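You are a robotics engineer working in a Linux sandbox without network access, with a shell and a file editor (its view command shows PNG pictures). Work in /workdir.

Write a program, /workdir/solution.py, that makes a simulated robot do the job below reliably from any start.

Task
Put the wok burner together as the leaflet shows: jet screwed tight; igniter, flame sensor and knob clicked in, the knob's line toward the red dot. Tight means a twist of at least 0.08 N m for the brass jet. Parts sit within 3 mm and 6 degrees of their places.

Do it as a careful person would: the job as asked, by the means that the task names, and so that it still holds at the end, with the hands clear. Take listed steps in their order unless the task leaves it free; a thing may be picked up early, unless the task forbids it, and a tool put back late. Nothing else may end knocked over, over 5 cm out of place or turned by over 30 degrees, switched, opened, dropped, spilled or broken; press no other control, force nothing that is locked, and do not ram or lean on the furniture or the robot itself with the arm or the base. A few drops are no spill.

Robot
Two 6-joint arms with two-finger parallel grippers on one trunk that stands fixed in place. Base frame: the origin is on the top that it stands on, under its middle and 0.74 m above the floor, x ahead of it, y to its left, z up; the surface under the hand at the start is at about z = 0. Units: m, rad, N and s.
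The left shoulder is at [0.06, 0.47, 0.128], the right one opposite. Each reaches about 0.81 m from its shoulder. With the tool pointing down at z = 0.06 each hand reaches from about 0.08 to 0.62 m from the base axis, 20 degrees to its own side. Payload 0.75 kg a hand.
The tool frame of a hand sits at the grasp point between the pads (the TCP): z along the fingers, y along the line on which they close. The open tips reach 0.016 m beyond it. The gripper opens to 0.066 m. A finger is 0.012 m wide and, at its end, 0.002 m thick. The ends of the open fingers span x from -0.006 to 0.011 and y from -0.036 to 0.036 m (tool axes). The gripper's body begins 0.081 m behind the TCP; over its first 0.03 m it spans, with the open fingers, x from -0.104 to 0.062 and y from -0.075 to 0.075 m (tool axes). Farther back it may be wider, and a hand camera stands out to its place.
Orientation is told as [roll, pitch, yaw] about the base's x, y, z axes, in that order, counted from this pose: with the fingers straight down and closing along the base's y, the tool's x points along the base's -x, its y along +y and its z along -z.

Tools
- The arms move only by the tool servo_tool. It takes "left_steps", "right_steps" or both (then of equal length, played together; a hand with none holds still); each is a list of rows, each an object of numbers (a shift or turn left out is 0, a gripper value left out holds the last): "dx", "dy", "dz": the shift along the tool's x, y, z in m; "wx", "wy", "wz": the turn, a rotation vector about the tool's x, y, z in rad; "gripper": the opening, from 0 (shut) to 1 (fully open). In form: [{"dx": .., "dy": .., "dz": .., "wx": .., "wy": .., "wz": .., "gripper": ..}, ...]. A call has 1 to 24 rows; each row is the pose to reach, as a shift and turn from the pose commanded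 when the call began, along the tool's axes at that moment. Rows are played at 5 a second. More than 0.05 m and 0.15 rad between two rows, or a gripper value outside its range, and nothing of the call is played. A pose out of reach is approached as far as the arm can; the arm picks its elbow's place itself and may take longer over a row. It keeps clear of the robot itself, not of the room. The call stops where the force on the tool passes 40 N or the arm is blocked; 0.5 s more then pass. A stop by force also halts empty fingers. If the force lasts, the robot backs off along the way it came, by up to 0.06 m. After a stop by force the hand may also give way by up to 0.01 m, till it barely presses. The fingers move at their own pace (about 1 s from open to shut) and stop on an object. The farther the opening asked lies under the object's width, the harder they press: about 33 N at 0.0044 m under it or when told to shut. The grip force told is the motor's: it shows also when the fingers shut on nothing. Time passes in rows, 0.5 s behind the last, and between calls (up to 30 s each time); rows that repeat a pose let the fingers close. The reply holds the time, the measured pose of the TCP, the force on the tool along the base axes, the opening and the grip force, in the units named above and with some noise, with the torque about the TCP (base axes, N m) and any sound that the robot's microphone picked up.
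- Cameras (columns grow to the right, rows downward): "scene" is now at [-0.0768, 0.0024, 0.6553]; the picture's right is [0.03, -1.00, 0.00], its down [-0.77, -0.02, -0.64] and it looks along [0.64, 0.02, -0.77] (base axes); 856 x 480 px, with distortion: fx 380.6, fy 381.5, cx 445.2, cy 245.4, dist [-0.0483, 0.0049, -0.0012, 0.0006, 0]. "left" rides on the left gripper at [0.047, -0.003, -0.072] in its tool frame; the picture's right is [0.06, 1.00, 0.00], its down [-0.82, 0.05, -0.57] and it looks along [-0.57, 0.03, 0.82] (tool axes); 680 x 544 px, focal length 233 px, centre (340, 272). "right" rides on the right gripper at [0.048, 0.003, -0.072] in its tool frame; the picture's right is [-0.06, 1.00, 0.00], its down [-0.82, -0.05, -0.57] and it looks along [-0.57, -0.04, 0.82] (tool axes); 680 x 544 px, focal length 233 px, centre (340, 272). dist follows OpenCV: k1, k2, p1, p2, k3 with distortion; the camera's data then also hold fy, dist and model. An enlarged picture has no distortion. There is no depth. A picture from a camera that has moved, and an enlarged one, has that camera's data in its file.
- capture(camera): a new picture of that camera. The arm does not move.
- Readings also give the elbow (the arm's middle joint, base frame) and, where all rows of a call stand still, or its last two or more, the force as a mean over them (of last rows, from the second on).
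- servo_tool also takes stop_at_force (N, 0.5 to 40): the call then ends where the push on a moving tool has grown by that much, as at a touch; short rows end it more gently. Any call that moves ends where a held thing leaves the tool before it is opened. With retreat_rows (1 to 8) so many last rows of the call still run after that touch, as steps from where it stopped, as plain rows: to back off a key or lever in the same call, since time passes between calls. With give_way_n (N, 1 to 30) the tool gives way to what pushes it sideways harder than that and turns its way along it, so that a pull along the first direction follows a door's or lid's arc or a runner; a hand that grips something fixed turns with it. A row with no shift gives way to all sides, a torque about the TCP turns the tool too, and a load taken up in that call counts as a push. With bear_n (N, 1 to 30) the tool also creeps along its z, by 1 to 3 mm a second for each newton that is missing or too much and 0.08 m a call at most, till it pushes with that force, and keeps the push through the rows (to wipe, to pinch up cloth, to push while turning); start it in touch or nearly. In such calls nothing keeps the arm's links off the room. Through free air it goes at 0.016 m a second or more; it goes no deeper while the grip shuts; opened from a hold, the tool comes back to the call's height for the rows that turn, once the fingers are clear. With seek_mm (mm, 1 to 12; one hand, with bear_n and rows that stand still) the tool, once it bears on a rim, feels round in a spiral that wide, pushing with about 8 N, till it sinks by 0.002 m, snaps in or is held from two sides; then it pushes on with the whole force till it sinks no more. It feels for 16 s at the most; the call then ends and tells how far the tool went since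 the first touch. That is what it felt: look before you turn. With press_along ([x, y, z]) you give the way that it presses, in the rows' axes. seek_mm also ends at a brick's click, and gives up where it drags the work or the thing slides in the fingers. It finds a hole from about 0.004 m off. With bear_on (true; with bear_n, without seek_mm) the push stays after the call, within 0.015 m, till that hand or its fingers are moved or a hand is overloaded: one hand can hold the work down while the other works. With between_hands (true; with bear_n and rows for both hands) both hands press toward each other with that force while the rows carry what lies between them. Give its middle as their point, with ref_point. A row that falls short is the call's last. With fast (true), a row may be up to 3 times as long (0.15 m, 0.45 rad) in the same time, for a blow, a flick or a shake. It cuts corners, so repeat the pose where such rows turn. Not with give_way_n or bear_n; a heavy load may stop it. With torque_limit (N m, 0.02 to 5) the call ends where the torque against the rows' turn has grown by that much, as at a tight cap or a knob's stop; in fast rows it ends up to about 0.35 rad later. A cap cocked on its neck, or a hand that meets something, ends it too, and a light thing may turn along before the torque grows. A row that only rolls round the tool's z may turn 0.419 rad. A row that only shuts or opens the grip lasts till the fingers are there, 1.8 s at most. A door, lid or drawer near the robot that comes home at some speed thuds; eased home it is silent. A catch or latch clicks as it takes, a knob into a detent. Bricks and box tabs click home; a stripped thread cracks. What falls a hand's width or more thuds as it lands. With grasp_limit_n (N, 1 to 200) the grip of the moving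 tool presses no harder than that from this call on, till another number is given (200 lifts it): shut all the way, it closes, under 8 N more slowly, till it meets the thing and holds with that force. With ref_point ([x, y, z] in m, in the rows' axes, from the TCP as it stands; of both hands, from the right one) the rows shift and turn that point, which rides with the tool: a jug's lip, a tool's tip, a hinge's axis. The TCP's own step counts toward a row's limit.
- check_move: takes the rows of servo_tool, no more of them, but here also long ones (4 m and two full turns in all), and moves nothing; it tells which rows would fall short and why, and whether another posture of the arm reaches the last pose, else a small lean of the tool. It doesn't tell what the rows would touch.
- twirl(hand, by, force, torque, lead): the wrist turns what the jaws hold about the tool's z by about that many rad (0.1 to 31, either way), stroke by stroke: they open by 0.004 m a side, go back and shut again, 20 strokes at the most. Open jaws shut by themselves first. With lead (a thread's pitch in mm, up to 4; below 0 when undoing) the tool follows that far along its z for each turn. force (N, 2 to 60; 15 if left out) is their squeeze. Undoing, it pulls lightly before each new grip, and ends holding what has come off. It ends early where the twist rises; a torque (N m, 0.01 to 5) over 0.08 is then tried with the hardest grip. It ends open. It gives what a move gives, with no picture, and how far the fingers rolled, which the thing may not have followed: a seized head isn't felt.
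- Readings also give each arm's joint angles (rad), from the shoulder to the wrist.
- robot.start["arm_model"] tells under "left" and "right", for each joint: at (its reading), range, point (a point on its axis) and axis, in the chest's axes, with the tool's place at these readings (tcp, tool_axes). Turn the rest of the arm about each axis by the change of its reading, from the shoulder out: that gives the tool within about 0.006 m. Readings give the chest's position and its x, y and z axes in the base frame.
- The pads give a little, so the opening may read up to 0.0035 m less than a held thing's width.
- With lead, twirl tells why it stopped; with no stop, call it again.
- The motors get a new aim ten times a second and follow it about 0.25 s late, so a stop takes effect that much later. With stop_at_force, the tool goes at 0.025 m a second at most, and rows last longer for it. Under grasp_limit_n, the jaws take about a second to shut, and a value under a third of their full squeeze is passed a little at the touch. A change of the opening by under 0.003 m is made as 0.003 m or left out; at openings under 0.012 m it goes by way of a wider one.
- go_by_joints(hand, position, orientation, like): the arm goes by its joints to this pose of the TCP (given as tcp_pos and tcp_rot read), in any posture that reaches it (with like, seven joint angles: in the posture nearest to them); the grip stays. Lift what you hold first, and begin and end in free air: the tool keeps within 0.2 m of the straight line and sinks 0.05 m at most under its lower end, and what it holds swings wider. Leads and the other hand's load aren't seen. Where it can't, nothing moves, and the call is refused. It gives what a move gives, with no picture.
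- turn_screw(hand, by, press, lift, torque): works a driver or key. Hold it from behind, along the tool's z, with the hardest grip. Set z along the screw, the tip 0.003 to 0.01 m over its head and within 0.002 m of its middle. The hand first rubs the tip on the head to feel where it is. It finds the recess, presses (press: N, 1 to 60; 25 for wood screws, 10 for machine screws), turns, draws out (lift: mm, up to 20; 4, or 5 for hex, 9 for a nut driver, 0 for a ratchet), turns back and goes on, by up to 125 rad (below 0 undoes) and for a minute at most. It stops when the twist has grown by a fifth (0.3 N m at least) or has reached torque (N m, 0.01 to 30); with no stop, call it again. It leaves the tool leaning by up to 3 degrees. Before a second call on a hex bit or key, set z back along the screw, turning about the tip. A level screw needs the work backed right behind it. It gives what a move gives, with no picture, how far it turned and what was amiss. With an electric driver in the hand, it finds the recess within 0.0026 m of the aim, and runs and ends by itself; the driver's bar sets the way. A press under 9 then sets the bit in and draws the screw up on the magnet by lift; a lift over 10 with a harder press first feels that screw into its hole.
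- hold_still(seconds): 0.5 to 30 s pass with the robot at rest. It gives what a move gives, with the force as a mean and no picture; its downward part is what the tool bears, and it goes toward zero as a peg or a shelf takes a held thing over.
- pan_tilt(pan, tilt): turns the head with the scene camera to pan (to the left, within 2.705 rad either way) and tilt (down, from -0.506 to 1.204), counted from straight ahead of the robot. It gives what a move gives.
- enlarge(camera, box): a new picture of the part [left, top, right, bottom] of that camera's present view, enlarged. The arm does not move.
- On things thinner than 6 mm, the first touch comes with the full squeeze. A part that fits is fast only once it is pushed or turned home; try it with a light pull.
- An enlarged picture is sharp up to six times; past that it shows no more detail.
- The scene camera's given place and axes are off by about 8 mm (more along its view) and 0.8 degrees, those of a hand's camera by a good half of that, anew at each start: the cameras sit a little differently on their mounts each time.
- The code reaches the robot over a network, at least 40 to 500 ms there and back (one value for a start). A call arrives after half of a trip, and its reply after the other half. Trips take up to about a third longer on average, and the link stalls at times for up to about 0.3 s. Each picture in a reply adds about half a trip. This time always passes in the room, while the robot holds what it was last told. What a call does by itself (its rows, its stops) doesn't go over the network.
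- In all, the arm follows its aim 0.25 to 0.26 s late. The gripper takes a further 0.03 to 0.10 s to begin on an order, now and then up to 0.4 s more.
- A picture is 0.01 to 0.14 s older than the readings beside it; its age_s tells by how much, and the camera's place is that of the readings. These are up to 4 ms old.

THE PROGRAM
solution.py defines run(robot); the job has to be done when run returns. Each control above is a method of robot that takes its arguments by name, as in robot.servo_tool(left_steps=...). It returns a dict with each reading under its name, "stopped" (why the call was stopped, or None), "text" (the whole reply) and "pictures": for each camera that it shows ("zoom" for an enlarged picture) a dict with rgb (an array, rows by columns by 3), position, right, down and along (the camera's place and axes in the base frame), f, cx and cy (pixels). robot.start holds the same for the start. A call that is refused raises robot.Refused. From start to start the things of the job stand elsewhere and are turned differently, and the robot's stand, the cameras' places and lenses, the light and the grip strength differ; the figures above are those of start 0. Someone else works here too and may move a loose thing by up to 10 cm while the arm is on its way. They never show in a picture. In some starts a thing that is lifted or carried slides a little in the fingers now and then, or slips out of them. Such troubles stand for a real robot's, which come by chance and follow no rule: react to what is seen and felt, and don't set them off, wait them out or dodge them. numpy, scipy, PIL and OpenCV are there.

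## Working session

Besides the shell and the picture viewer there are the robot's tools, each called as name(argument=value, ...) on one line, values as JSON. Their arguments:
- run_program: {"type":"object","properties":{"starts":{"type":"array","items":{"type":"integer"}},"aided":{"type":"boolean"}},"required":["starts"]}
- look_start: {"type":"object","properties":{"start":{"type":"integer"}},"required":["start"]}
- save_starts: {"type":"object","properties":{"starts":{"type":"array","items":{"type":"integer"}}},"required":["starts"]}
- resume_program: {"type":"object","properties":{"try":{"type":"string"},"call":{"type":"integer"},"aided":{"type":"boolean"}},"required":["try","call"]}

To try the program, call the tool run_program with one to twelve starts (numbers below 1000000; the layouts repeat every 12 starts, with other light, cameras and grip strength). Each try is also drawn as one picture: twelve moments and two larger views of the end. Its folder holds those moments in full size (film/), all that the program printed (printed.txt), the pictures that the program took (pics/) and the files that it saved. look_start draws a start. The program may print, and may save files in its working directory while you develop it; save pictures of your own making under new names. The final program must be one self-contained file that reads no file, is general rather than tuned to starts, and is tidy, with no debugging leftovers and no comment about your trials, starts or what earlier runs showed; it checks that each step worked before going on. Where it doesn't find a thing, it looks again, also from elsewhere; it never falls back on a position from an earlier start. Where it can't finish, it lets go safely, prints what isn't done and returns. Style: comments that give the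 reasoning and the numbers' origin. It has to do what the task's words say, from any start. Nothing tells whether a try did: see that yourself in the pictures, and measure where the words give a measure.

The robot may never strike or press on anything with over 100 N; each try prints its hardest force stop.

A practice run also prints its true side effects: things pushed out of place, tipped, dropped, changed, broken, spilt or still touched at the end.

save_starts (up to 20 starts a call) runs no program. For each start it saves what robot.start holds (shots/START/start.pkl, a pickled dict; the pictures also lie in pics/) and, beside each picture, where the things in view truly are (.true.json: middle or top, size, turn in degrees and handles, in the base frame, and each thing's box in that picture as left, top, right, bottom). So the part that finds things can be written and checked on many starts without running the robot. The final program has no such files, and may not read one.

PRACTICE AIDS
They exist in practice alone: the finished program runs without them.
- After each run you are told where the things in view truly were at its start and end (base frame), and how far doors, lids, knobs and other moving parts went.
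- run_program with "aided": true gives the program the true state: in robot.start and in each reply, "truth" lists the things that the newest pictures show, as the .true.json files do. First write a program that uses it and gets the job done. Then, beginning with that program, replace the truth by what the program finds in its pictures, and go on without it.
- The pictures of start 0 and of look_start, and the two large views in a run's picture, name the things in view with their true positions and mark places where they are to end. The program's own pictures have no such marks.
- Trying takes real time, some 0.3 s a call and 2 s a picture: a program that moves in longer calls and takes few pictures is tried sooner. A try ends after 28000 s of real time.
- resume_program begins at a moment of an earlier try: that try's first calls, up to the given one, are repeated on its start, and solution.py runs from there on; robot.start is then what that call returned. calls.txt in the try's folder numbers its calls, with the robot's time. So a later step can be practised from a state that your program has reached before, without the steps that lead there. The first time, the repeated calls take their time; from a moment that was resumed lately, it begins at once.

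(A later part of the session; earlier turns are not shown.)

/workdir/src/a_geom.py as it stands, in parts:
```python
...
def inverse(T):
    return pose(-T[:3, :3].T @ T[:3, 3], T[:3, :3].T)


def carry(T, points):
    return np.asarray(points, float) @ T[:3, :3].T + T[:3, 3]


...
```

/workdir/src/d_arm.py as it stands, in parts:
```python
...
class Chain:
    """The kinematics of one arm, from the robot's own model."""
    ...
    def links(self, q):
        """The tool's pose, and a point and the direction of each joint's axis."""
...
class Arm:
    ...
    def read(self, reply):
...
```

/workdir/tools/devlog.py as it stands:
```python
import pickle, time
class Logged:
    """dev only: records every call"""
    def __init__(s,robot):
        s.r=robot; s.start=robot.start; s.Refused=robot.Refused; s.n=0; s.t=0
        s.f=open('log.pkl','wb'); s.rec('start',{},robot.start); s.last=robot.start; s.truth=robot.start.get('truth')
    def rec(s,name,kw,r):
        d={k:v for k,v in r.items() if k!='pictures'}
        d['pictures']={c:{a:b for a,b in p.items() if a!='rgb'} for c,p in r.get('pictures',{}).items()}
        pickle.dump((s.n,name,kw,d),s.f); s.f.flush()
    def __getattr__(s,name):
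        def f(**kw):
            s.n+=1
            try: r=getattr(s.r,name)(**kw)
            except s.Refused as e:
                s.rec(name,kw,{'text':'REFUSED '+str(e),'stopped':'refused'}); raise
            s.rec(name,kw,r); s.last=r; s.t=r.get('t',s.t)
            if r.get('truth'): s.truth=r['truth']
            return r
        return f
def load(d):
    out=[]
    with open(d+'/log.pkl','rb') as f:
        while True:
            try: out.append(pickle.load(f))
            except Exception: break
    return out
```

```bash
cd /workdir && cat src/g_see.py src/h_work.py
```

```text
# ----------------------------------------------------------------------------- looking

def around(centre, radius):
    """Points on a ball: what an enlarged picture has to take in."""
    return centre + radius * unit(list(itertools.product((-1, 0, 1), repeat=3)))


def misfit(part, T, goal):
    """How far a part's middle is from where it would be at the goal, and by what angle."""
    if part.folds:
        angle = min(length(turn_vector((other @ inverse(T))[:3, :3])) for other in alike(part, goal))
    else:
        angle = angle_between(T[:3, 2], goal[:3, 2])
    return length(carry(T, part.middle) - carry(goal, part.middle)), angle


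class Eyes:
    """All that is done with the three cameras."""

    def __init__(self, robot, arms):
        self.robot, self.arms, self.lens = robot, arms, Lens(robot, "scene")
        self.head, self.pan, self.bench = None, None, None
        self.refuted = collections.defaultdict(list)    # where a close look found no such part

    def head_view(self, points):
        return View(self.lens.shoot(self.head, points), self.head)

    def limbs(self):
        return [limb for arm in self.arms for limb in arm.limbs()]

    def overview(self, pan):
        """Six enlarged pictures that cover the arms' reach. The burner in them tells the
        head's true pose; its first sighting, set level, defines the frame."""
        turned = pan != self.pan
        if turned:
            self.robot.pan_tilt(pan=pan, tilt=0.95)
            self.head, self.pan = camera_pose(self.lens.shoot(None)), None
        views = [self.head_view(list(itertools.product(xs, ys, (0, 0.04))))
                 for xs in ((0.08, 0.34), (0.3, 0.68))
                 for ys in ((-0.6, -0.16), (-0.2, 0.24), (0.2, 0.64))]
        if turned:
            seen = self.find_burner(views)
            if self.bench is None:
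                self.bench = Bench(pose(seen[:3, 3], turn(bearing(seen[:3, 0]) * Z)),
                                   [arm.chain.shoulder for arm in self.arms])
            self.head, self.pan = self.bench.burner @ inverse(seen) @ self.head, pan
            for view in views:
                view.T = self.head
        return views

    def find_burner(self, views):
        """Fits the burner's fittings around each round red patch, in any turn."""
        dots = []
        for view in views:
            red = likeness(tones(view.level(0)), *COLOURS["red"])
            blobs = cv2.GaussianBlur(red, (0, 0), 3) - 2 * cv2.GaussianBlur(red, (0, 0), 12)
            v, u = np.nonzero((blobs == ndimage.maximum_filter(blobs, 25)) & (blobs > 0.02))
            for merit, ray in zip(blobs[v, u], view.rays(np.c_[u, v])):
                # The robot stands on the table, so the steel top is about that much above zero.
                dots.append((merit, view.eye + ray * (-TABLE * MM - view.eye[2]) / ray[2]))
        dots = [dot for _, dot in sorted(dots, key=lambda entry: -entry[0])[:4]]
        for yaw, dot in itertools.product(sorted(range(-180, 180, 12), key=abs), dots):
            T = pose(dot, turn(yaw * DEG * Z)) @ place(-DOT_X, 0, 0)
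            unsure = spread((3 * MM, 3 * MM, 15 * MM), 0, axes=turn_onto(Z, unit(dot - views[0].eye)))
            near = [view for view in views if view.shows(around(T[:3, 3], 0.07)).any()]
            fit = Fit(near, [Body(FITTINGS, T)], [], dot, unsure + spread(0, DEG, 5 * DEG), 3 * MM)
            T = fit.M @ T
            fit = Fit(near, [Body(FITTINGS, T)], [], dot, spread(12 * MM, DEG), MM, search=False)
            if fit.support > SURE:
                return fit.M @ T
        raise Trouble("the burner is not to be seen")

    def survey(self, views, hiders):
        """Checks that the loose parts in these views lie where they did, and seeks the rest."""
        bench, loose = self.bench, [part for part in self.bench.parts if part.seat is None]
        for part in loose:
            if part.T is not None and not self.lies_at(views, part, part.T, hiders):
                part.T = None
        for part in loose:
            if part.name == "pan support" and part.T is None:
                part.T = next((T for T in bench.free(part, RACKS[::-1] + SLOTS)
                               if self.lies_at(views, part, T, hiders, unseen=False)), None)
        missing = sorted((part for part in loose if part.T is None), key=lambda part: -part.radius)
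        chart = Chart(views, bench.tops) if missing else None
        for part in missing:
            part.T = next((T for T in bench.search(chart, part, hiders) if all(
                length(carry(T, part.middle) - spot) > 12 * MM for spot in self.refuted[part])), None)

    def lies_at(self, views, part, T, hiders, unseen=True):
        """Whether the views show the part in that pose; unseen where they can't tell."""
        centre, blockers = carry(T, part.middle), self.bench.solids(part) + hiders
        views = [view for view in views if view.shows(centre)]
        fit = Fit(views, [part.at(T)], blockers, centre, spread(3 * MM, 3 * DEG))
        if fit.count < 25:
            return unseen
        return credible(fit.support, views, part.at(fit.M @ T), blockers)

    def find_fingers(self, arm, views):
        """The camera sits some mm off its given place; the open fingers in its pictures
        tell where."""
        views = [copy.copy(view) for view in views]
        for grain, search in ((2.5 * MM, True), (0.7 * MM, False)):
            for view in views:
                view.T = arm.eye
            ends, roots = (Body(finger_pair(sections, OPEN / MM), np.eye(4), MM)
                           for sections in (FINGER_END, FINGER_ROOT))
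            fit = Fit(views, [ends], [roots], arm.eye[:3, 3], spread(5 * MM, 0.5 * DEG), grain, search)
            if fit.support < SURE:
                raise Trouble(f"the {arm.name} camera does not show its fingers")
            arm.eye = inverse(fit.M) @ arm.eye

    def fit_landmarks(self, views, pivot, doubt):
        """Fits the burner's fittings together with the parts that are seated on it."""
        bench = self.bench
        marks = [bench.fittings] + [part for part in bench.parts if part.seat is not None]
        blockers = self.limbs() + [thing for thing in bench.things() if thing not in marks]
        grain = float(np.clip(length(doubt[:3]) / 2, MM, 4 * MM))
        return Fit(views, marks, blockers, pivot, doubt, grain)

    def find_head(self, view, pivot):
        """The burner is not fixed and may creep under the work; the frame goes with it."""
        fit = self.fit_landmarks([view], pivot, spread((MM, MM, 0.2 * MM), 0.02 * DEG))
        if fit.support > SURE and fit.count > 25:
            view.T = self.head = inverse(fit.M) @ self.head

    def find_hand(self, arm, views):
        """Corrects the arm's model by the landmarks as its camera sees them."""
        here = arm.pose
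        fit = self.fit_landmarks(views, here[:3, 3], arm.doubt())
        if fit.support < 0.4:
            return False
        arm.seen_at(inverse(fit.M) @ here, fit.cover)
        for view in views:
            view.T = arm.pose @ arm.eye
        return True

    def inspect(self, arm, part, shift):
        """A close look at a lying part, which is thought to be within about shift of part.T."""
        bench = self.bench
        view = arm.view(around(part.centre, part.radius + 3 * shift + 4 * MM))
        blockers = bench.solids(part) + [arm.fingers()]
        tilt, starts = max(shift / part.radius, 2 * DEG), [part.T]
        if part.rests.max() > 0 and not part.reversible and not part.folds:
            starts.append(part.about(part.centre, part.T[:3, :3] @ DOWN))
        seen = max((Sighting([view], part, T, blockers, shift, tilt) for T in starts),
                   key=lambda sighting: sighting.merit)
        if seen.support < SURE:
            other = recognise([view], part, part.centre, attitudes(part, False), blockers,
                              lambda T: bench.grounded(part, T, view.eye) is not None)
            seen = other if other and other.merit > seen.merit + 0.05 else seen
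        if not credible(seen.support, [view], part.at(seen.T), blockers):
            self.refuted[part].append(part.centre)
            part.T = None
            raise Trouble(f"the {part.name} is not where it was seen")
        # Where it seems to hover or be sunk, either the arm is lower or higher than thought,
        # or the distance is off, which rests on a size known to about 0.1 mm.
        held, T = inverse(arm.pose) @ seen.T, bench.grounded(part, seen.T, view.eye)
        if T is not None and abs(T[2, 3] - seen.T[2, 3]) < 12 * MM:
            vague = 0.1 * MM * length(part.centre - view.eye) / part.skin[:, 0].max() + 0.3 * MM
            arm.seen_at(shifted(arm.pose, (T - seen.T)[2, 3] * Z),
                        np.diag([1, 1, vague / 3, 1, 1, 1]) ** 2)
            T = bench.grounded(part, arm.pose @ held, (arm.pose @ arm.eye)[:3, 3])
        part.T = arm.pose @ held
        if T is not None and length((T - part.T)[:3, 3]) < 6 * MM:
            part.T = T

    def measure(self, arm, part, shift, tilt):
        """Finds the hand over the burner, and then a held or placed part, from the hand and
        from the head: each view gives the distance that the other lacks."""
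        held = arm.part is part
        if held:
            part.T = arm.pose @ inverse(arm.grip.G)
        views = [arm.view(), arm.view(around(part.centre, part.radius + 15 * MM))]
        self.find_hand(arm, views)
        if held:
            part.T = arm.pose @ inverse(arm.grip.G)
        views = [views[1], self.head_view(around(part.centre, part.radius + 25 * MM))]
        self.find_head(views[1], part.centre)
        blockers = self.bench.solids(part) + self.limbs()
        seen = Sighting(views, part, part.T, blockers, shift, tilt)
        if seen.support < SURE:
            wider = Sighting(views, part, part.T, blockers, 3 * shift, 3 * tilt)
            seen = wider if wider.support > seen.support + 0.05 else seen
        if seen.support < FAINT:
            raise Trouble(f"the {part.name} is not to be seen at the {arm.name} hand")
        part.T = seen.T
        if held:
            arm.grip = arm.grip._replace(G=inverse(part.T) @ arm.pose)


# ----------------------------------------------------------------------------- the job

class Job:
    def __init__(self, robot):
        self.robot, self.arms = robot, [Arm(robot, name) for name in ("left", "right")]
        self.eyes, self.bench, self.planner = Eyes(robot, self.arms), None, None

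    # -- getting about

    @staticmethod
    def parking(arm):
        """High beside its own shoulder, an arm is clear of the work and of the head's view."""
        return pose(arm.chain.shoulder + (0.19, arm.side * 0.08, 0.2), tool_axes(0))

    def park(self, arm):
        if not arm.parked:
            arm.follow(self.planner.route(arm, self.parking(arm), arm.gap))
            arm.parked = True

    def travel(self, arm, T, gap=None):
        """One arm works at a time, so they cannot meet."""
        for other in self.arms:
            if other is not arm:
                self.park(other)
        arm.parked = False
        arm.follow(self.planner.route(arm, T, max(gap or 0, arm.gap)), gap)

    def prepare(self):
        for arm in self.arms:
            arm.jump(arm.solve(self.parking(arm)))
            arm.parked = True
        views = self.eyes.overview(0.0)
        self.bench = self.eyes.bench
        self.planner = Planner(self.bench, self.arms, self.eyes.head[:3, 3])
        self.eyes.survey(views, self.eyes.limbs())
        for arm in self.arms:
            self.calibrate(arm)

    def calibrate(self, arm):
        """Looks at the burner from postures that differ in every joint, the first ones high
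        enough for an arm that is some 30 mm from where it reads."""
        found = 0
        for k, (spot, yaw, lean) in enumerate((
                ((-0.03, 0.06, 0.13), -45, 23), ((-0.04, 0.24, 0.13), -75, 54),
                ((-0.2, 0.14, 0.08), -20, 25), ((-0.09, 0.08, 0.07), 20, 0),
                ((-0.09, 0.08, 0.07), -80, 0))):
            self.travel(arm, pose(self.bench.burner[:3, 3] + np.multiply(spot, (1, arm.side, 1)),
                                  tool_axes(arm.side * yaw * DEG, lean * DEG)))
            view = arm.view()
            if k == 0:
                self.eyes.find_fingers(arm, [view, arm.lens.frame])
                view.T = arm.pose @ arm.eye
            found += self.eyes.find_hand(arm, [view])
        if found < 3:
            raise Trouble(f"the {arm.name} camera does not show the burner")

    def seek(self, part):
        for arm in self.arms:
            self.park(arm)
        self.eyes.survey(self.eyes.overview(0.0), self.eyes.limbs())
        if part.T is None:
            raise Trouble(f"the {part.name} is nowhere to be seen")

    # -- handling a part

    def take(self, part, seat, shunned):
        """Picks the part up, and tells where it is to go next."""
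        for _ in range(3):
            leg = self.planner.leg(part, seat, shunned)
            arm, G, part.T = leg.arm, leg.grip.G, leg.start
            self.travel(arm, part.T @ G @ pose(-BACK * Z), opening(leg.grip))
            self.eyes.inspect(arm, part, 3.5 * MM)
            shift, angle = misfit(part, part.T, leg.start)
            if shift < 8 * MM and angle < 8 * DEG:
                break
        else:
            raise Trouble(f"the {part.name} seems to lie differently at each look")
        arm.move(part.T @ G @ pose(-18 * MM * Z))
        before = part.T
        self.eyes.inspect(arm, part, 1.2 * MM)
        shift, angle = misfit(part, part.T, before)
        if shift > 6 * MM or angle > 12 * DEG:
            raise Trouble(f"the {part.name} lies differently from close by")
        H = part.T @ G
        shunned.append(H)
        arm.move(H, 6 * MM)
        if length((arm.pose - H)[:3, 3] / (2 * MM, 2 * MM, MM)) > 1:
            arm.approach(H, -7 * MM * H[:3, 2], (1.5 * MM, 1.5 * MM, 0.8 * MM))
        arm.jaws(0)
        if not -5 * MM < arm.gap - leg.grip.width < 2.5 * MM:
            raise Trouble(f"the fingers shut to {arm.gap / MM:.0f} mm on the {part.name}")
        # Shutting centres the part between the fingers; the other ways it stays as it lay.
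        G = inverse(part.T) @ arm.pose
        G[:3, 3] -= G[:3, 1] * (G[:3, 1] @ (G - leg.grip.G)[:3, 3])
        arm.part, arm.grip = part, leg.grip._replace(G=G)
        arm.feel(shifted(arm.pose, (part.depth + ABOVE) * Z), 8 * MM)
        shunned.pop()
        return leg

    @staticmethod
    def hand_over(arm, leg, height):
        """The hand's pose that has the part, as it sits in the fingers now, above its goal."""
        goal = leg.goal
        if not arm.part.folds:
            R = (goal @ leg.grip.G @ inverse(arm.grip.G))[:3, :3]
            goal = pose(goal[:3, 3], turn_onto(R[:, 2], goal[:3, 2]) @ R)
        return shifted(goal @ arm.grip.G, height * Z)

    def put(self, part, leg):
        arm = leg.arm
        guided = leg.final or part.name == "pan support"
        rim = part.depth if guided else 0.0
        self.travel(arm, self.hand_over(arm, leg, rim + ABOVE))
        self.eyes.measure(arm, part, 1.5 * MM, 3 * DEG)
        if guided:
            self.insert(part, leg)
        else:
            arm.move(self.hand_over(arm, leg, 4 * MM))
            arm.feel(self.hand_over(arm, leg, -0.5 * MM))
        if leg.final and part.fastening == "thread":
            self.screw(arm)
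        if leg.final and part.fastening == "click":
            self.click(arm, leg)
        self.let_go(arm)
        part.T = leg.goal
        if leg.final:
            self.eyes.measure(arm, part, MM, 2 * DEG)
            shift, angle = misfit(part, part.T, leg.goal)
            if shift > 2 * MM or angle > 4 * DEG:
                raise Trouble(f"the {part.name} sits {shift / MM:.1f} mm and "
                              f"{angle / DEG:.0f} degrees off its place")
            part.seat = leg.goal

    def proud(self, arm, leg):
        """How far the held part is above its goal."""
        return (arm.pose @ inverse(arm.grip.G) - leg.goal)[2, 3]

    def insert(self, part, leg):
        arm = leg.arm
        for attempt in range(4):
            for _ in range(3):
                arm.approach(self.hand_over(arm, leg, part.depth + 2.5 * MM), 5 * MM * Z,
                             (0.5 * MM, 0.5 * MM, 2 * MM))
                self.eyes.measure(arm, part, 0.7 * MM, 1.5 * DEG)
                if length((part.T - leg.goal)[:2, 3]) < 0.8 * MM and (
                        misfit(part, part.T, leg.goal)[1] < 2 * DEG):
                    break
            arm.feel(self.hand_over(arm, leg, -4 * MM), 3 * MM)
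            if self.proud(arm, leg) < (part.depth - 1.5 * MM if part.fastening else 1.5 * MM):
                return
            arm.feel(self.hand_over(arm, leg, part.depth + 7 * MM))
            self.eyes.measure(arm, part, MM, 3 * DEG)
        raise Trouble(f"the {part.name} does not go in")

    def screw(self, arm):
        arm.call("twirl", hand=arm.name, by=31, force=25, torque=0.14, lead=1)
        arm.lose_command()

    def click(self, arm, leg):
        for force in range(8, 50, 6):
            arm.push(-force * Z)
            if "click" in arm.reply["text"]:
                return
        raise Trouble(f"the {arm.part.name} does not click")

    def let_go(self, arm):
        """Takes the strain off the arm, so that it does not spring, opens and backs away."""
        part, grip = arm.part, arm.grip
        arm.push(0 * Z)
        part.T = arm.pose @ inverse(grip.G)
        arm.part = arm.grip = None
        arm.jaws(opening(grip))
        arm.move(arm.pose @ pose(-BACK * Z))

    def recover(self):
        for arm in self.arms:
            if arm.part:
                self.let_go(arm)
            elif not arm.parked:
                arm.move(arm.pose @ pose(-20 * MM * Z))

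    def install(self, part):
        seat, shunned = self.bench.free(part, part.seats)[0], []
        for _ in range(8):
            try:
                if part.T is None:
                    self.seek(part)
                self.put(part, self.take(part, seat, shunned))
            except Trouble as trouble:
                print(f"{trouble}; trying again")
                self.recover()
            if part.seat is not None:
                return
        raise Trouble(f"the {part.name} could not be fitted")

    def work(self):
        self.prepare()
        for part in self.bench.parts:
            self.install(part)
        for arm in self.arms:
            self.park(arm)
```

```bash
cd /workdir && cat tools/dev.py tools/hooks.py solution.py tools/last.sh; ls runs | tail -30; df -h . | tail -1; free -m
```

```text
import sys, json, glob, os, pickle
os.environ.setdefault("OPENBLAS_NUM_THREADS","1")
sys.path.insert(0,'/workdir/tools')
for _f in sorted(glob.glob('/workdir/src/[a-y]_*.py')):
    exec(compile(open(_f).read(),_f,'exec'))
from PIL import Image
from devlog import load
np.set_printoptions(precision=2,suppress=True,linewidth=160)
R0=np.diag([-1.,1,-1])
def pic(path):
    d=json.load(open(path[:-4]+'.json')); d['rgb']=np.array(Image.open(path).convert('RGB')); return d
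def rawview(path):
    p=pic(path); v=View(p,camera_pose(p)); v.T0=v.T.copy(); v.name=path; return v
def draw(view,bodies,blockers=(),img=None,color=(0,255,0),sc=1):
    if img is None: img=cv2.resize(view.rgb,None,fx=sc,fy=sc,interpolation=cv2.INTER_CUBIC)
    t=Trace(view,bodies,blockers,np.zeros(3))
    for u,v in (t.pixels+.5)*sc-.5:
        cv2.circle(img,(int(round(u*8)),int(round(v*8))),7,color,-1,cv2.LINE_AA,3)
    return img
def mont(ims,cols,out='/tmp/a.png',sc=1,labels=None):
    ims=[cv2.resize(i,None,fx=sc,fy=sc,interpolation=cv2.INTER_AREA) for i in ims]
    h=max(i.shape[0] for i in ims); w=max(i.shape[1] for i in ims)
    W=np.zeros((h*((len(ims)+cols-1)//cols),w*cols,3),np.uint8)
    for k,i in enumerate(ims):
        if labels: cv2.putText(i,str(labels[k]),(3,13),0,0.45,(255,255,0),1,cv2.LINE_AA)
        W[k//cols*h:k//cols*h+i.shape[0],k%cols*w:k%cols*w+i.shape[1]]=i
    Image.fromarray(W).save(out)
def tcp(r,h): return pose(r[h+'_tcp_pos'],Rotation.from_euler('xyz',r[h+'_tcp_rot']).as_matrix()@R0)
def onplane(v,px,z):
    r=v.rays(np.array(px,float)); return v.eye+r*((z-v.eye[2])/r[:,2])[:,None]
def tw(t): return np.r_[t[:3]/MM,t[3:]/DEG]
def kind_of(n):
    for k in('cover','support','base','tube','head','ring','crown','disc','bezel','jet','igniter','sensor','knob'):
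        if k in n: return k
def crop(views,c,bodies,blockers=(),r=.035,n=230,color=(0,255,0)):
    v=min(views,key=lambda v:abs(v.project(c)[0]/v.size-.5).max()); px,dep=v.project(c); s=n/(2*r*v.f/dep)
    A=np.array([[s,0,n/2-s*px[0]],[0,s,n/2-s*px[1]]]); im=cv2.warpAffine(v.rgb,A,(n,n),flags=cv2.INTER_CUBIC)
    if bodies:
        for u,w in Trace(v,bodies,blockers,c).pixels@A[:,:2].T+A[:,2]:
            if abs(u)<1e4 and abs(w)<1e4: cv2.circle(im,(int(u*8),int(w*8)),5,color,-1,cv2.LINE_AA,3)
    return im
# dev only: logs what the job sees and does
import time, traceback
from devlog import Logged
cv2.setNumThreads(1)
class Stop(BaseException): pass
D=type('D',(),{})(); D.out=None; D.job=None; D.rec=None; D.t0=time.time(); D.fits=[]; D.maxtrouble=99; D.troubles=0
def say(*a):
    print('%4d %5.0f'%(D.robot.n,D.robot.t),*a,file=D.out,flush=True)
def truth_of(part):
    ts=[t for t in (D.robot.truth or []) if kind_of(t['name'])==kind_of(part.name)]
    return min(ts,key=lambda t:length(t['centre']-part.centre)) if ts and part.T is not None else None
def vs_truth(part):
    t=truth_of(part)
    if not t or D.base is None: return ''
    e=(part.centre-D.job.bench.burner[:3,3])-(t['centre']-D.base)
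    return 'ERR %s tilt %.0f/%d'%((e/MM).round(1),angle_between(part.T[:3,2],Z)/DEG,t['tilt'])
def snapshot(job):
    b=job.eyes.bench
    return dict(burner=b.burner,parts=[(p.T,p.seat) for p in b.parts],head=job.eyes.head,pan=job.eyes.pan,base=D.base,
      arms=[dict({k:copy.deepcopy(v) for k,v in a.__dict__.items() if k in('q','gap','command','aim','ways','mount','eye','parked')},errors=(a.errors.mean.copy(),a.errors.cover.copy()),lag=(a.lag.weights.mean.copy(),a.lag.weights.cover.copy()),part=a.part and b.parts.index(a.part),grip=a.grip and tuple(a.grip)) for a in job.arms])
def restore(job,s):
    e=job.eyes; b=job.bench=e.bench=Bench(s['burner'],[a.chain.shoulder for a in job.arms]); e.head,e.pan=s['head'],s['pan']; D.base=s['base']
    for p,(T,seat) in zip(b.parts,s['parts']): p.T,p.seat=T,seat
    for a,d in zip(job.arms,s['arms']):
        d=copy.deepcopy(d); a.errors.mean,a.errors.cover=d.pop('errors'); a.lag.weights.mean,a.lag.weights.cover=d.pop('lag')
        k,g=d.pop('part'),d.pop('grip'); a.part=None if k is None else b.parts[k]; a.grip=g and Grip(*g); a.__dict__.update(d)
    job.planner=Planner(b,job.arms,e.head[:3,3])
def hook(cls,name,after,snap=False):
    f=getattr(cls,name)
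    def g(self,*a,**k):
        n0=len(D.fits); t0=time.process_time(); D.n0=n=D.robot.n; before=snap and snapshot(D.job); r=None; err=''
        try: r=f(self,*a,**k); return r
        except Trouble as e: err=' !!'+str(e); raise
        finally:
            try:
                msg=after(self,r,*a)
                if msg is not None: say(name,msg,' '.join('%.2f/%d'%x for x in D.fits[n0:][-6:]),'(%.1fs)'%(time.process_time()-t0),err)
                if snap and D.rec:
                    P=D.job.bench.parts
                    pickle.dump((n,D.robot.n,name,[('arm',x.name) if isinstance(x,Arm) else ('part',P.index(x)) if isinstance(x,Part) else None if isinstance(x,(Leg,list)) else x for x in a],before,snapshot(D.job)),D.rec); D.rec.flush()
            except Exception as e: say(name,'hook failed',repr(e),err)
    setattr(cls,name,g)
_fi=Fit.__init__
def _fit(self,*a,**k): _fi(self,*a,**k); D.fits.append((self.support,self.count))
Fit.__init__=_fit
def rel(T): return (carry(inverse(D.job.eyes.bench.burner),T[:3,3])/MM).round(1)
def legtext(P,leg,part,*a):
    if leg is None: return part.name
    tot,n,st=P.debug; out=''
    for k,(node,h,Tp,g,c) in enumerate(st):
        H=Tp@g.G
        if k%2==0: out+=' | %s th%.0f'%(h[0].upper(),np.arctan2(-g.G[2,0],-g.G[2,2])/DEG)
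        out+=' %s[lean%.0f c%.1f]'%('' if node<2 or k%2==0 else rel(Tp).round(),np.sign(-H[2,0])*np.arccos(np.clip(-H[2,2],-1,1))/DEG,c-HANDLING)
    return '%s n%d tot %.1f%s'%(part.name,n,tot,out)
_sa=Arm.seen_at
def _seen(self,T,cover):
    p=self.pose; _sa(self,T,cover); say('   seen_at',self.name,tw(twist_between(p,T)).round(1),'left',tw(twist_between(self.pose,T)).round(1))
Arm.seen_at=_seen
def extra(arm):
    t=[l for l in arm.reply['text'].split('\n') if l.strip() and not l.startswith(('t:','left','right','chest','head pan'))]
    return 'F%s gap %.1f %s'%(arm.reply[arm.name+'_ft_force'],arm.gap/MM,' '.join(t))
def parttext(e,r,arm,part,*a):
    if part.T is None: return part.name+' none'
    return '%s %s at %s tilt %.1f yaw %.1f %s'%(arm.name,part.name,rel(part.T),angle_between(part.T[:3,2],Z)/DEG,wrap(bearing(part.T[:3,0])-bearing(e.bench.burner[:3,0]))/DEG,vs_truth(part))+(' inhand %s'%tw(twist_between(inverse(D.leg.grip.G),inverse(arm.grip.G))).round(1) if arm.part and D.leg else '')
def _leg(P,leg,*a): D.leg=leg; return legtext(P,leg,*a)
D.leg=None
hook(Planner,'leg',_leg)
hook(Eyes,'find_burner',lambda e,r,*a:str(r[:3,3]))
hook(Eyes,'find_fingers',lambda e,r,arm,*a:str(tw(twist_between(inverse(arm.tips)@arm.mount,arm.eye))))
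hook(Eyes,'find_head',lambda e,r,*a:str((e.head[:3,3]/MM).round(1)))
hook(Eyes,'find_hand',lambda e,r,*a:str(r))
hook(Eyes,'survey',lambda e,r,*a:'\n'+''.join('      %s %s\n'%(p.name,'NONE' if p.T is None else vs_truth(p) or rel(p.T)) for p in e.bench.parts if p.seat is None))
hook(Eyes,'inspect',parttext,True); hook(Eyes,'measure',parttext,True)
for _n in('move','feel','approach'): hook(Arm,_n,lambda a,r,T,*x:'%s miss %s %s'%(a.name,tw(twist_between(T,a.pose)).round(1),extra(a)))
hook(Arm,'jaws',lambda a,r,*x:extra(a)); hook(Arm,'push',lambda a,r,f:'%.0f %s %s'%(length(f),rel(a.pose),extra(a)))
hook(Job,'travel',lambda j,r,a,T,*x:'%s miss %s'%(a.name,tw(twist_between(T,a.pose)).round(1)))
hook(Job,'screw',lambda j,r,a,*x:'%s %s'%(rel(a.pose),extra(a)))
hook(Job,'take',lambda j,r,p,*x:p.name,True)
hook(Job,'install',lambda j,r,p,*x:'======== %s %s wall %.0f'%(p.name,'DONE' if p.seat is not None else 'FAILED',time.time()-D.t0),True)
_rec=Job.recover
def _recover(self,*a):
    D.troubles+=1; say('RECOVER',traceback.format_exc(limit=0).strip())
    if D.troubles>D.maxtrouble: raise Stop()
    _rec(self,*a)
Job.recover=_recover
def records(d):
    out=[]
    with open(d+'/rec.pkl','rb') as f:
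        while True:
            try: out.append(pickle.load(f))
            except Exception: return out
def devjob(robot,resume=None):
    D.robot=robot=Logged(robot); D.out=open('out.txt','w'); D.rec=open('rec.pkl','wb'); D.t0=time.time()
    if resume:
        d='/workdir/runs/'+resume[0]; robot.start=dict(load(d)[0][3],pictures={c:pic(d+'/pics/000_%s.png'%c) for c in('scene','left','right')})
    B=[t for t in robot.start.get('truth',[]) if 'base' in t['name']]
    D.base=np.array(B[0]['centre'])+.0125*heading((B[0]['yaw']+90)*DEG)+[0,0,.013] if B else None
    D.job=job=Job(robot)
    if resume: restore(job,[r for r in records(d) if r[0]==resume[1]][-1][4])
    return job
exec(open('/workdir/tools/dev.py').read()); exec(open('/workdir/tools/hooks.py').read())
def screw(self,arm):
    part=arm.part
    def tell(w):
        r=arm.reply; say(w,'q6 %.3f lag %.1f'%(arm.q[5],1000*(arm.aim[5]-arm.q[5])),'tq',r[arm.name+'_torque'],'gf',r[arm.name+'_gripper_force'],rel(arm.pose),extra(arm))
    arm.push(0*Z); tell('start')
    for k in range(6):
        arm.jaws(.025); aim=arm.aim.copy(); aim[5]=-2; arm.send([aim]); tell('back')
        g=arm.grip; arm.part=None; part.T=self.bench.burner@place(0,0,5); self.eyes.measure(arm,part,MM,2*DEG); say(truth_of(part))
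        arm.send([arm.aim],0,grasp_limit_n=12); tell('shut')
        for i in range(10):
            arm.send([arm.aim+.4*np.eye(6)[5]]); tell('turn')
            if abs(arm.reply[arm.name+'_torque'][2])>.2: break
        if i<9: break
    arm.jaws(.025); self.eyes.measure(arm,part,MM,2*DEG); say(truth_of(part))
    raise Stop()
Job.screw=screw
def run(robot):
    job=devjob(robot); D.maxtrouble=0
    try: job.work()
    except Stop: pass
#!/bin/bash
# prints the folders of the latest run
n=$(ls /workdir/runs | sort | tail -1 | cut -d_ -f1); ls -d /workdir/runs/${n}_*
002_start0
004_start0
005_start0
006_start0
007_start121
007_start131
008_start120
008_start122
008_start123
008_start124
008_start125
008_start126
008_start127
008_start128
008_start129
008_start130
009_start120
010_start120
011_start120
012_start120
/dev/vda        252G  1.9G   80G   3% /
               total        used        free      shared  buff/cache   available
Mem:            3984         315        3547          13         342        3669
Swap:              0           0           0
```

View /workdir/start0/pics/000_scene.png

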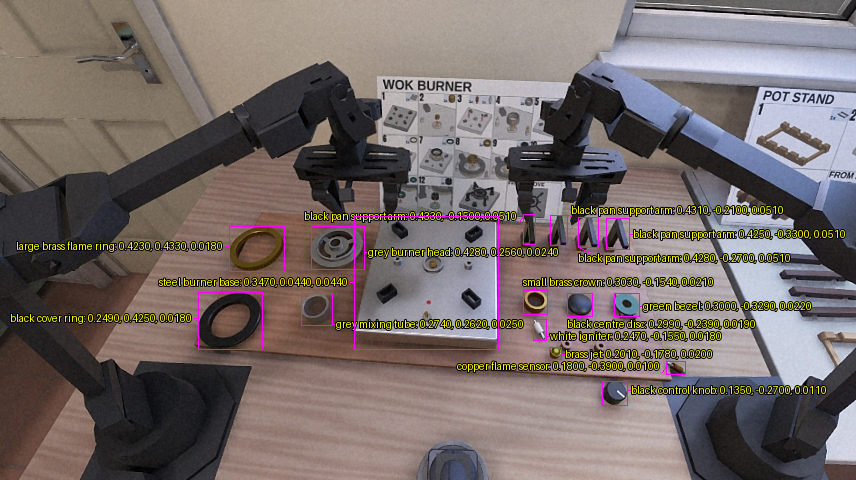

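```bash
cd /workdir && cut -c1-260 runs/012_start120/out.txt | grep -v "seen_at\|find_hand" | tail -62; cat tools/devlog.py
```

```text
      pan support ERR [ 2.2  0.2 -0.4] tilt 0/0
      pan support ERR [ 1.7  0.2 -0.4] tilt 0/0
      pan support ERR [ 1.2  0.1 -0.4] tilt 0/0
      pan support ERR [ 1.7  0.  -0.4] tilt 0/0
      bezel ERR [ 1.8 -0.2  0.6] tilt 0/0
      knob ERR [ 2.3 -1.6  0.5] tilt 1/0
 0.47/92 0.48/181 0.77/388 0.65/376 0.48/454 0.47/448 (10.4s) 
  11    22 travel left miss [ 0.3 -1.6 -0.1 -0.  -0.   0.1]  (0.1s) 
  12    22 find_fingers [ 1.42  2.46 -3.4  -0.28  0.26  0.15] 0.83/416 0.83/396 (0.1s) 
  13    25 travel left miss [-0.3 -0.4 -1.  -0.   0.1  0.2]  (0.0s) 
  15    29 travel left miss [ 0.6  1.7  0.6  0.3 -0.   0.2]  (0.0s) 
  17    32 travel left miss [ 0.4  0.   0.  -0.1 -0.3  0. ]  (0.0s) 
  19    36 travel left miss [-0.4 -0.2  0.   0.2 -0.1 -0.1]  (0.1s) 
  22    44 travel right miss [-0.  -0.3 -0.7  0.1 -0.1 -0.1]  (0.1s) 
  23    44 find_fingers [ 6.07 -3.29 -4.23  0.42 -0.38  0.45] 0.82/398 0.84/398 (0.1s) 
  24    47 travel right miss [ 0.7 -0.2 -0.3  0.1 -0.1 -0.1]  (0.0s) 
  26    51 travel right miss [ 0.1 -0.6  0.4  0.  -0.2 -0.2]  (0.0s) 
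  28    54 travel right miss [-1.  -0.5 -0.3  0.   0.2  0.2]  (0.0s) 
  30    58 travel right miss [ 1.1  2.1 -0.1  0.2 -0.3  0. ]  (0.0s) 
  31    58 leg jet n159 tot 6.9 | R th-0 [lean-3 c0.1] [-122.  -45.    0.][lean0 c0.0] | L th-0 [lean0 c0.2] [lean0 c0.5]  (3.1s) 
  32    66 travel right miss [-0.1  0.8  0.8  0.2 -0.1 -0.2]  (0.1s) 
  33    66 inspect right jet at [-147.5 -229.6  -45. ] tilt 1.4 yaw -49.0 ERR [ 1.4 -1.9  0.5] tilt 1/0 0.87/193 0.53/159 (0.1s) 
  34    68 move right miss [ 0.9  0.8  0.2  0.3 -0.2 -0. ] F[1.6, 2.0, 5.3] gap 30.0   (0.0s) 
  35    68 inspect right jet at [-148.1 -229.9  -44.9] tilt 0.2 yaw -49.0 ERR [ 1.  -2.2  0.6] tilt 0/0 0.83/225 0.51/187 (0.1s) 
  36    70 move right miss [-0.5 -0.5 -0.8 -0.3 -0.1 -0. ] F[-0.1, 1.9, 4.2] gap 30.0   (0.0s) 
  37    71 jaws F[1.6, 4.3, 7.8] gap 16.8   (0.0s) 
  38    73 feel right miss [-0.6 -0.8 -0.5  0.   0.   0.1] F[-0.5, 0.0, -6.4] gap 16.8   (0.0s) 
  38    73 take jet 0.87/193 0.53/159 0.83/225 0.51/187 (3.4s) 
  39    76 travel right miss [-0.1 -0.3  0.1 -0.2 -0.1 -0. ]  (0.1s) 
  42    76 find_head [-81.1  -1.1 649.8] 0.70/192 (0.1s) 
  42    76 measure right jet at [-122.2  -44.2   15.8] tilt 0.3 yaw 30.1 ERR [ 0.6 -0.7 -0.7] tilt 0/0 inhand [-0.2  0.1 -1.3 -0.1  0.1  0. ] 0.70/509 0.70/192 0.79/259 (0.3s) 
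  43    78 move right miss [ 0.1 -0.2  0.2  0.1  0.2  0. ] F[1.3, 3.3, 2.8] gap 16.8   (0.0s) 
  44    79 feel right miss [ 0.1 -0.4 -0.8  0.1 -0.  -0.1] F[1.4, 0.7, 5.6] gap 16.8   (0.0s) 
  45    81 push 0 [-122.5  -45.6    1.4] F[0.1, 1.2, -1.5] gap 16.8   (0.0s) 
  46    82 jaws F[-2.5, -6.1, -3.7] gap 29.8   (0.0s) 
  47    83 move right miss [ 0.1 -0.1  0.5 -0.1  0.   0.1] F[-0.3, -0.1, -6.5] gap 29.8   (0.0s) 
  47    83 leg jet n40 tot 3.8 | L th-0 [lean0 c0.2] [lean0 c0.6]  (0.4s) 
  49    92 travel left miss [ 1.  -0.2  2.  -0.3  0.2 -0.1]  (0.1s) 
  50    92 inspect left jet at [-123.4  -45.2    0. ] tilt 0.7 yaw -30.0 ERR [-0.5 -1.7  0.5] tilt 1/0 0.80/192 0.29/172 (0.1s) 
  51    94 move left miss [ 0.3  0.9 -1.3  0.  -0.1 -0. ] F[0.9, -2.0, 3.5] gap 30.0   (0.0s) 
  52    94 inspect left jet at [-123.2  -45.3   -0.2] tilt 0.6 yaw -30.0 ERR [-0.3 -1.8  0.3] tilt 1/0 0.82/192 0.54/156 (0.1s) 
  53    96 move left miss [ 0.7 -0.3  0.1  0.  -0.1  0. ] F[1.5, -3.2, 4.5] gap 30.0   (0.0s) 
  54    97 jaws F[2.6, -3.1, 5.3] gap 16.6   (0.0s) 
  55    98 feel left miss [-0.6  0.3  0.7  0.   0.  -0.1] F[-0.8, 0.8, -5.8] gap 16.6   (0.0s) 
  55    98 take jet 0.80/192 0.29/172 0.82/192 0.54/156 (0.8s) 
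  56   100 travel left miss [ 0.2  1.3 -0.6  0.3  0.3  0. ]  (0.0s) 
  59   100 find_head [-81.   -1.1 649.6] 0.66/839 (0.1s) 
  59   100 measure left jet at [-0.   1.4 25.9] tilt 0.5 yaw -14.9 ERR [-0.5 -0.4 -0.6] tilt 1/1 inhand [ 0.   0.  -0.2 -0.2 -0.8  0.1] 0.70/817 0.66/839 0.69/381 (0.3s) 
  63   108 approach left miss [-0.2 -0.3 -0.7  0.1 -0.1 -0.1] F[2.6, -4.2, 3.4] gap 16.6   (0.0s) 
  66   108 find_head [-81.1  -1.2 649.7] 0.67/785 (0.1s) 
  66   108 measure left jet at [-0.5 -0.4 13.7] tilt 0.4 yaw -15.2 ERR [ 0.  -0.1  0.2] tilt 0/0 inhand [-0.   0.1 -0.2 -0.3 -0.9  0.1] 0.64/698 0.67/785 0.69/380 (0.3s) 
  67   111 feel left miss [ 0.8 -0.2  5.4 -0.3 -0.2 -0. ] F[5.9, -7.5, 15.5] gap 16.6   (0.0s) 
  68   112 push 0 [ 0.9 -0.3 11.1] F[-6.8, 9.4, -9.4] gap 16.6   (0.0s) 
  68   112 start q6 0.681 lag 0.4 tq [-0.26, -0.26, 0.02] gf 25.6 [ 0.9 -0.3 11.1] F[-6.8, 9.4, -9.4] gap 16.6 
  69   113 jaws F[-3.8, 5.5, -3.9] gap 24.8   (0.0s) 
  70   118 back q6 -1.990 lag -10.0 tq [0.02, -0.13, -0.01] gf 0.0 [ 6.7 -1.8 11.1] F[-2.1, 1.5, -1.0] gap 24.8 
  73   118 find_head [-81.3  -1.3 649.9] 0.69/579 (0.1s) 
  73   118 measure left jet at [-0.2 -0.   6.6] tilt 0.1 yaw 0.0 ERR [-0.7 -0.7  0.1] tilt 0/0 0.66/801 0.69/579 0.77/225 (0.3s) 
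  73   118 {'name': 'brass jet', 'centre': [0.36, 0.044, 0.064], 'size': [0.018, 0.018, 0.017], 'yaw': -7.0, 'tilt': 0, 'foot_top_z': [0.056, 0.073]}
  74   120 shut q6 -2.002 lag 2.0 tq [-0.2, -0.15, -0.06] gf 9.6 [10.   1.7 10.6] F[-0.8, 2.1, 0.0] gap 15.4 
  75   122 RECOVER <run_path>.Trouble: the left arm was stopped: stopped in row 3 (left hand): the held thing left the tool; the commanded pose is now the measured one
  75   122 install ======== jet FAILED wall 147 0.64/698 0.67/785 0.69/380 0.66/801 0.69/579 0.77/225 (5.5s) 
import pickle, time
class Logged:
    """dev only: records every call"""
    def __init__(s,robot):
        s.r=robot; s.start=robot.start; s.Refused=robot.Refused; s.n=0; s.t=0
        s.f=open('log.pkl','wb'); s.rec('start',{},robot.start); s.last=robot.start; s.truth=robot.start.get('truth')
    def rec(s,name,kw,r):
        d={k:v for k,v in r.items() if k!='pictures'}
        d['pictures']={c:{a:b for a,b in p.items() if a!='rgb'} for c,p in r.get('pictures',{}).items()}
        pickle.dump((s.n,name,kw,d),s.f); s.f.flush()
    def __getattr__(s,name):
        def f(**kw):
            s.n+=1
            try: r=getattr(s.r,name)(**kw)
            except s.Refused as e:
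                s.rec(name,kw,{'text':'REFUSED '+str(e),'stopped':'refused'}); raise
            s.rec(name,kw,r); s.last=r; s.t=r.get('t',s.t)
            if r.get('truth'): s.truth=r['truth']
            return r
        return f
def load(d):
    out=[]
    with open(d+'/log.pkl','rb') as f:
        while True:
            try: out.append(pickle.load(f))
            except Exception: break
    return out
```

```bash
cd /workdir && tail -32 runs/012_start120/calls.txt | cut -c1-200; python3 - <<'E'
exec(open('tools/dev.py').read())
L=load('runs/012_start120')
s=L[0][3]
print(s['arm_model']['right'])
c=Chain(s,'right')
T,p,a=c.links(c.zero)
print(carry(inverse(T),p)/MM, a@T[:3,:3])
print(L[-1][3]['text'])
E
```

```text
44 79.3 s servo_tool
45 80.6 s servo_tool
46 81.6 s servo_tool
47 83.3 s servo_tool
48 88.2 s servo_tool
49 92.5 s servo_tool
50 92.6 s enlarge
51 94.2 s servo_tool
52 94.4 s enlarge
53 96.0 s servo_tool
54 97.0 s servo_tool
55 98.5 s servo_tool
56 100.3 s servo_tool
57 100.5 s capture
58 100.7 s enlarge
59 101.0 s enlarge
60 102.9 s servo_tool
61 104.5 s servo_tool
62 106.2 s servo_tool
63 107.8 s servo_tool
64 108.0 s capture
65 108.2 s enlarge
66 108.5 s enlarge
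67 110.6 s servo_tool
68 111.9 s servo_tool
69 113.2 s servo_tool
70 117.6 s servo_tool
71 117.8 s capture
72 118.0 s enlarge
73 118.3 s enlarge
74 120.0 s servo_tool
75 122.3 s servo_tool
{'at': [0.89186, 0.22078, 0.0, 1.25681, -0.0007, 1.67761, 0.89064], 'range': [[-3.05433, 3.05433], [-1.81514, 1.22173], [0.0, 0.0], [0.03491, 3.10669], [-3.05433, 3.05433], [-1.8326, 2.19911], [-3.05433, 3.05433]], 'point': [[0.06, -0.47, -0.048], [0.06, -0.47, 0.0], [0.06, -0.47, 0.0], [0.1377, -0.3737, 0.2797], [0.2628, -0.2187, 0.2983], [0.3253, -0.1412, 0.3076], [0.3245, -0.1424, 0.2029]], 'axis': [[0.0, 0.0, 1.0], [-0.7782, 0.628, 0.0], [0.0, 0.0, 0.0], [-0.7782, 0.628, 0.0], [0.6253, 0.7748, 0.0931], [-0.7782, 0.628, -0.0007], [-0.0079, -0.011, -0.9999]], 'slides': [False, False, False, False, False, False, False], 'tcp': [0.3238, -0.1434, 0.1079], 'tool_axes': [[-1.0, -0.0004, 0.0071], [-0.0004, 0.9999, -0.011], [-0.0071, -0.011, -0.9999]]}
[[ 262.8  -324.75  161.35]
 [ 263.14 -325.28  113.36]
 [ 187.4  -232.09 -167.93]
 [  62.38  -77.36 -189.12]
 [  -0.08    0.   -199.72]
 [  -0.03   -0.05  -95.01]] [[ 0.01 -0.01 -1.  ]
 [ 0.78  0.63 -0.  ]
 [ 0.78  0.63 -0.  ]
 [-0.62  0.77 -0.11]
 [ 0.78  0.63 -0.  ]
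 [ 0.    0.    1.  ]]
t: 122.3
left_tcp_pos: [0.3745, 0.0543, 0.075]
left_tcp_rot: [-0.045, 0.0, -2.525]
left_ft_force: [-2.6, 2.8, -0.9]
left_torque: [-0.15, -0.07, 0.01]
left_width: 0.0
left_gripper_force: 20.4
left_joint angles: [0.923, 0.679, 0.0, 1.058, -0.002, 1.45, -1.602]
left_elbow: [0.2019, 0.2829, 0.3239]
right_tcp_pos: [0.2506, -0.5476, 0.3433]
right_tcp_rot: [-0.026, 0.019, -0.014]
right_ft_force: [1.5, -0.1, 2.9]
right_torque: [0.0, 0.22, -0.05]
right_width: 0.0298
right_gripper_force: 0.0
right_joint angles: [-0.358, -0.422, 0.0, 1.593, -0.033, 1.981, -0.358]
right_elbow: [-0.0041, -0.446, 0.4259]
left joints allow a turn about the tool's z of: [1.396, -4.538]
chest position: [-0.0002, -0.0001, 0.1281]
chest axes: [[1.0, 0.0, 0.0], [0.0, 1.0, 0.0], [0.0, 0.0, 1.0]]
head pan, tilt: [-0.002, 0.951]
stopped in row 3 (left hand): the held thing left the tool; the commanded pose is now the measured one
```

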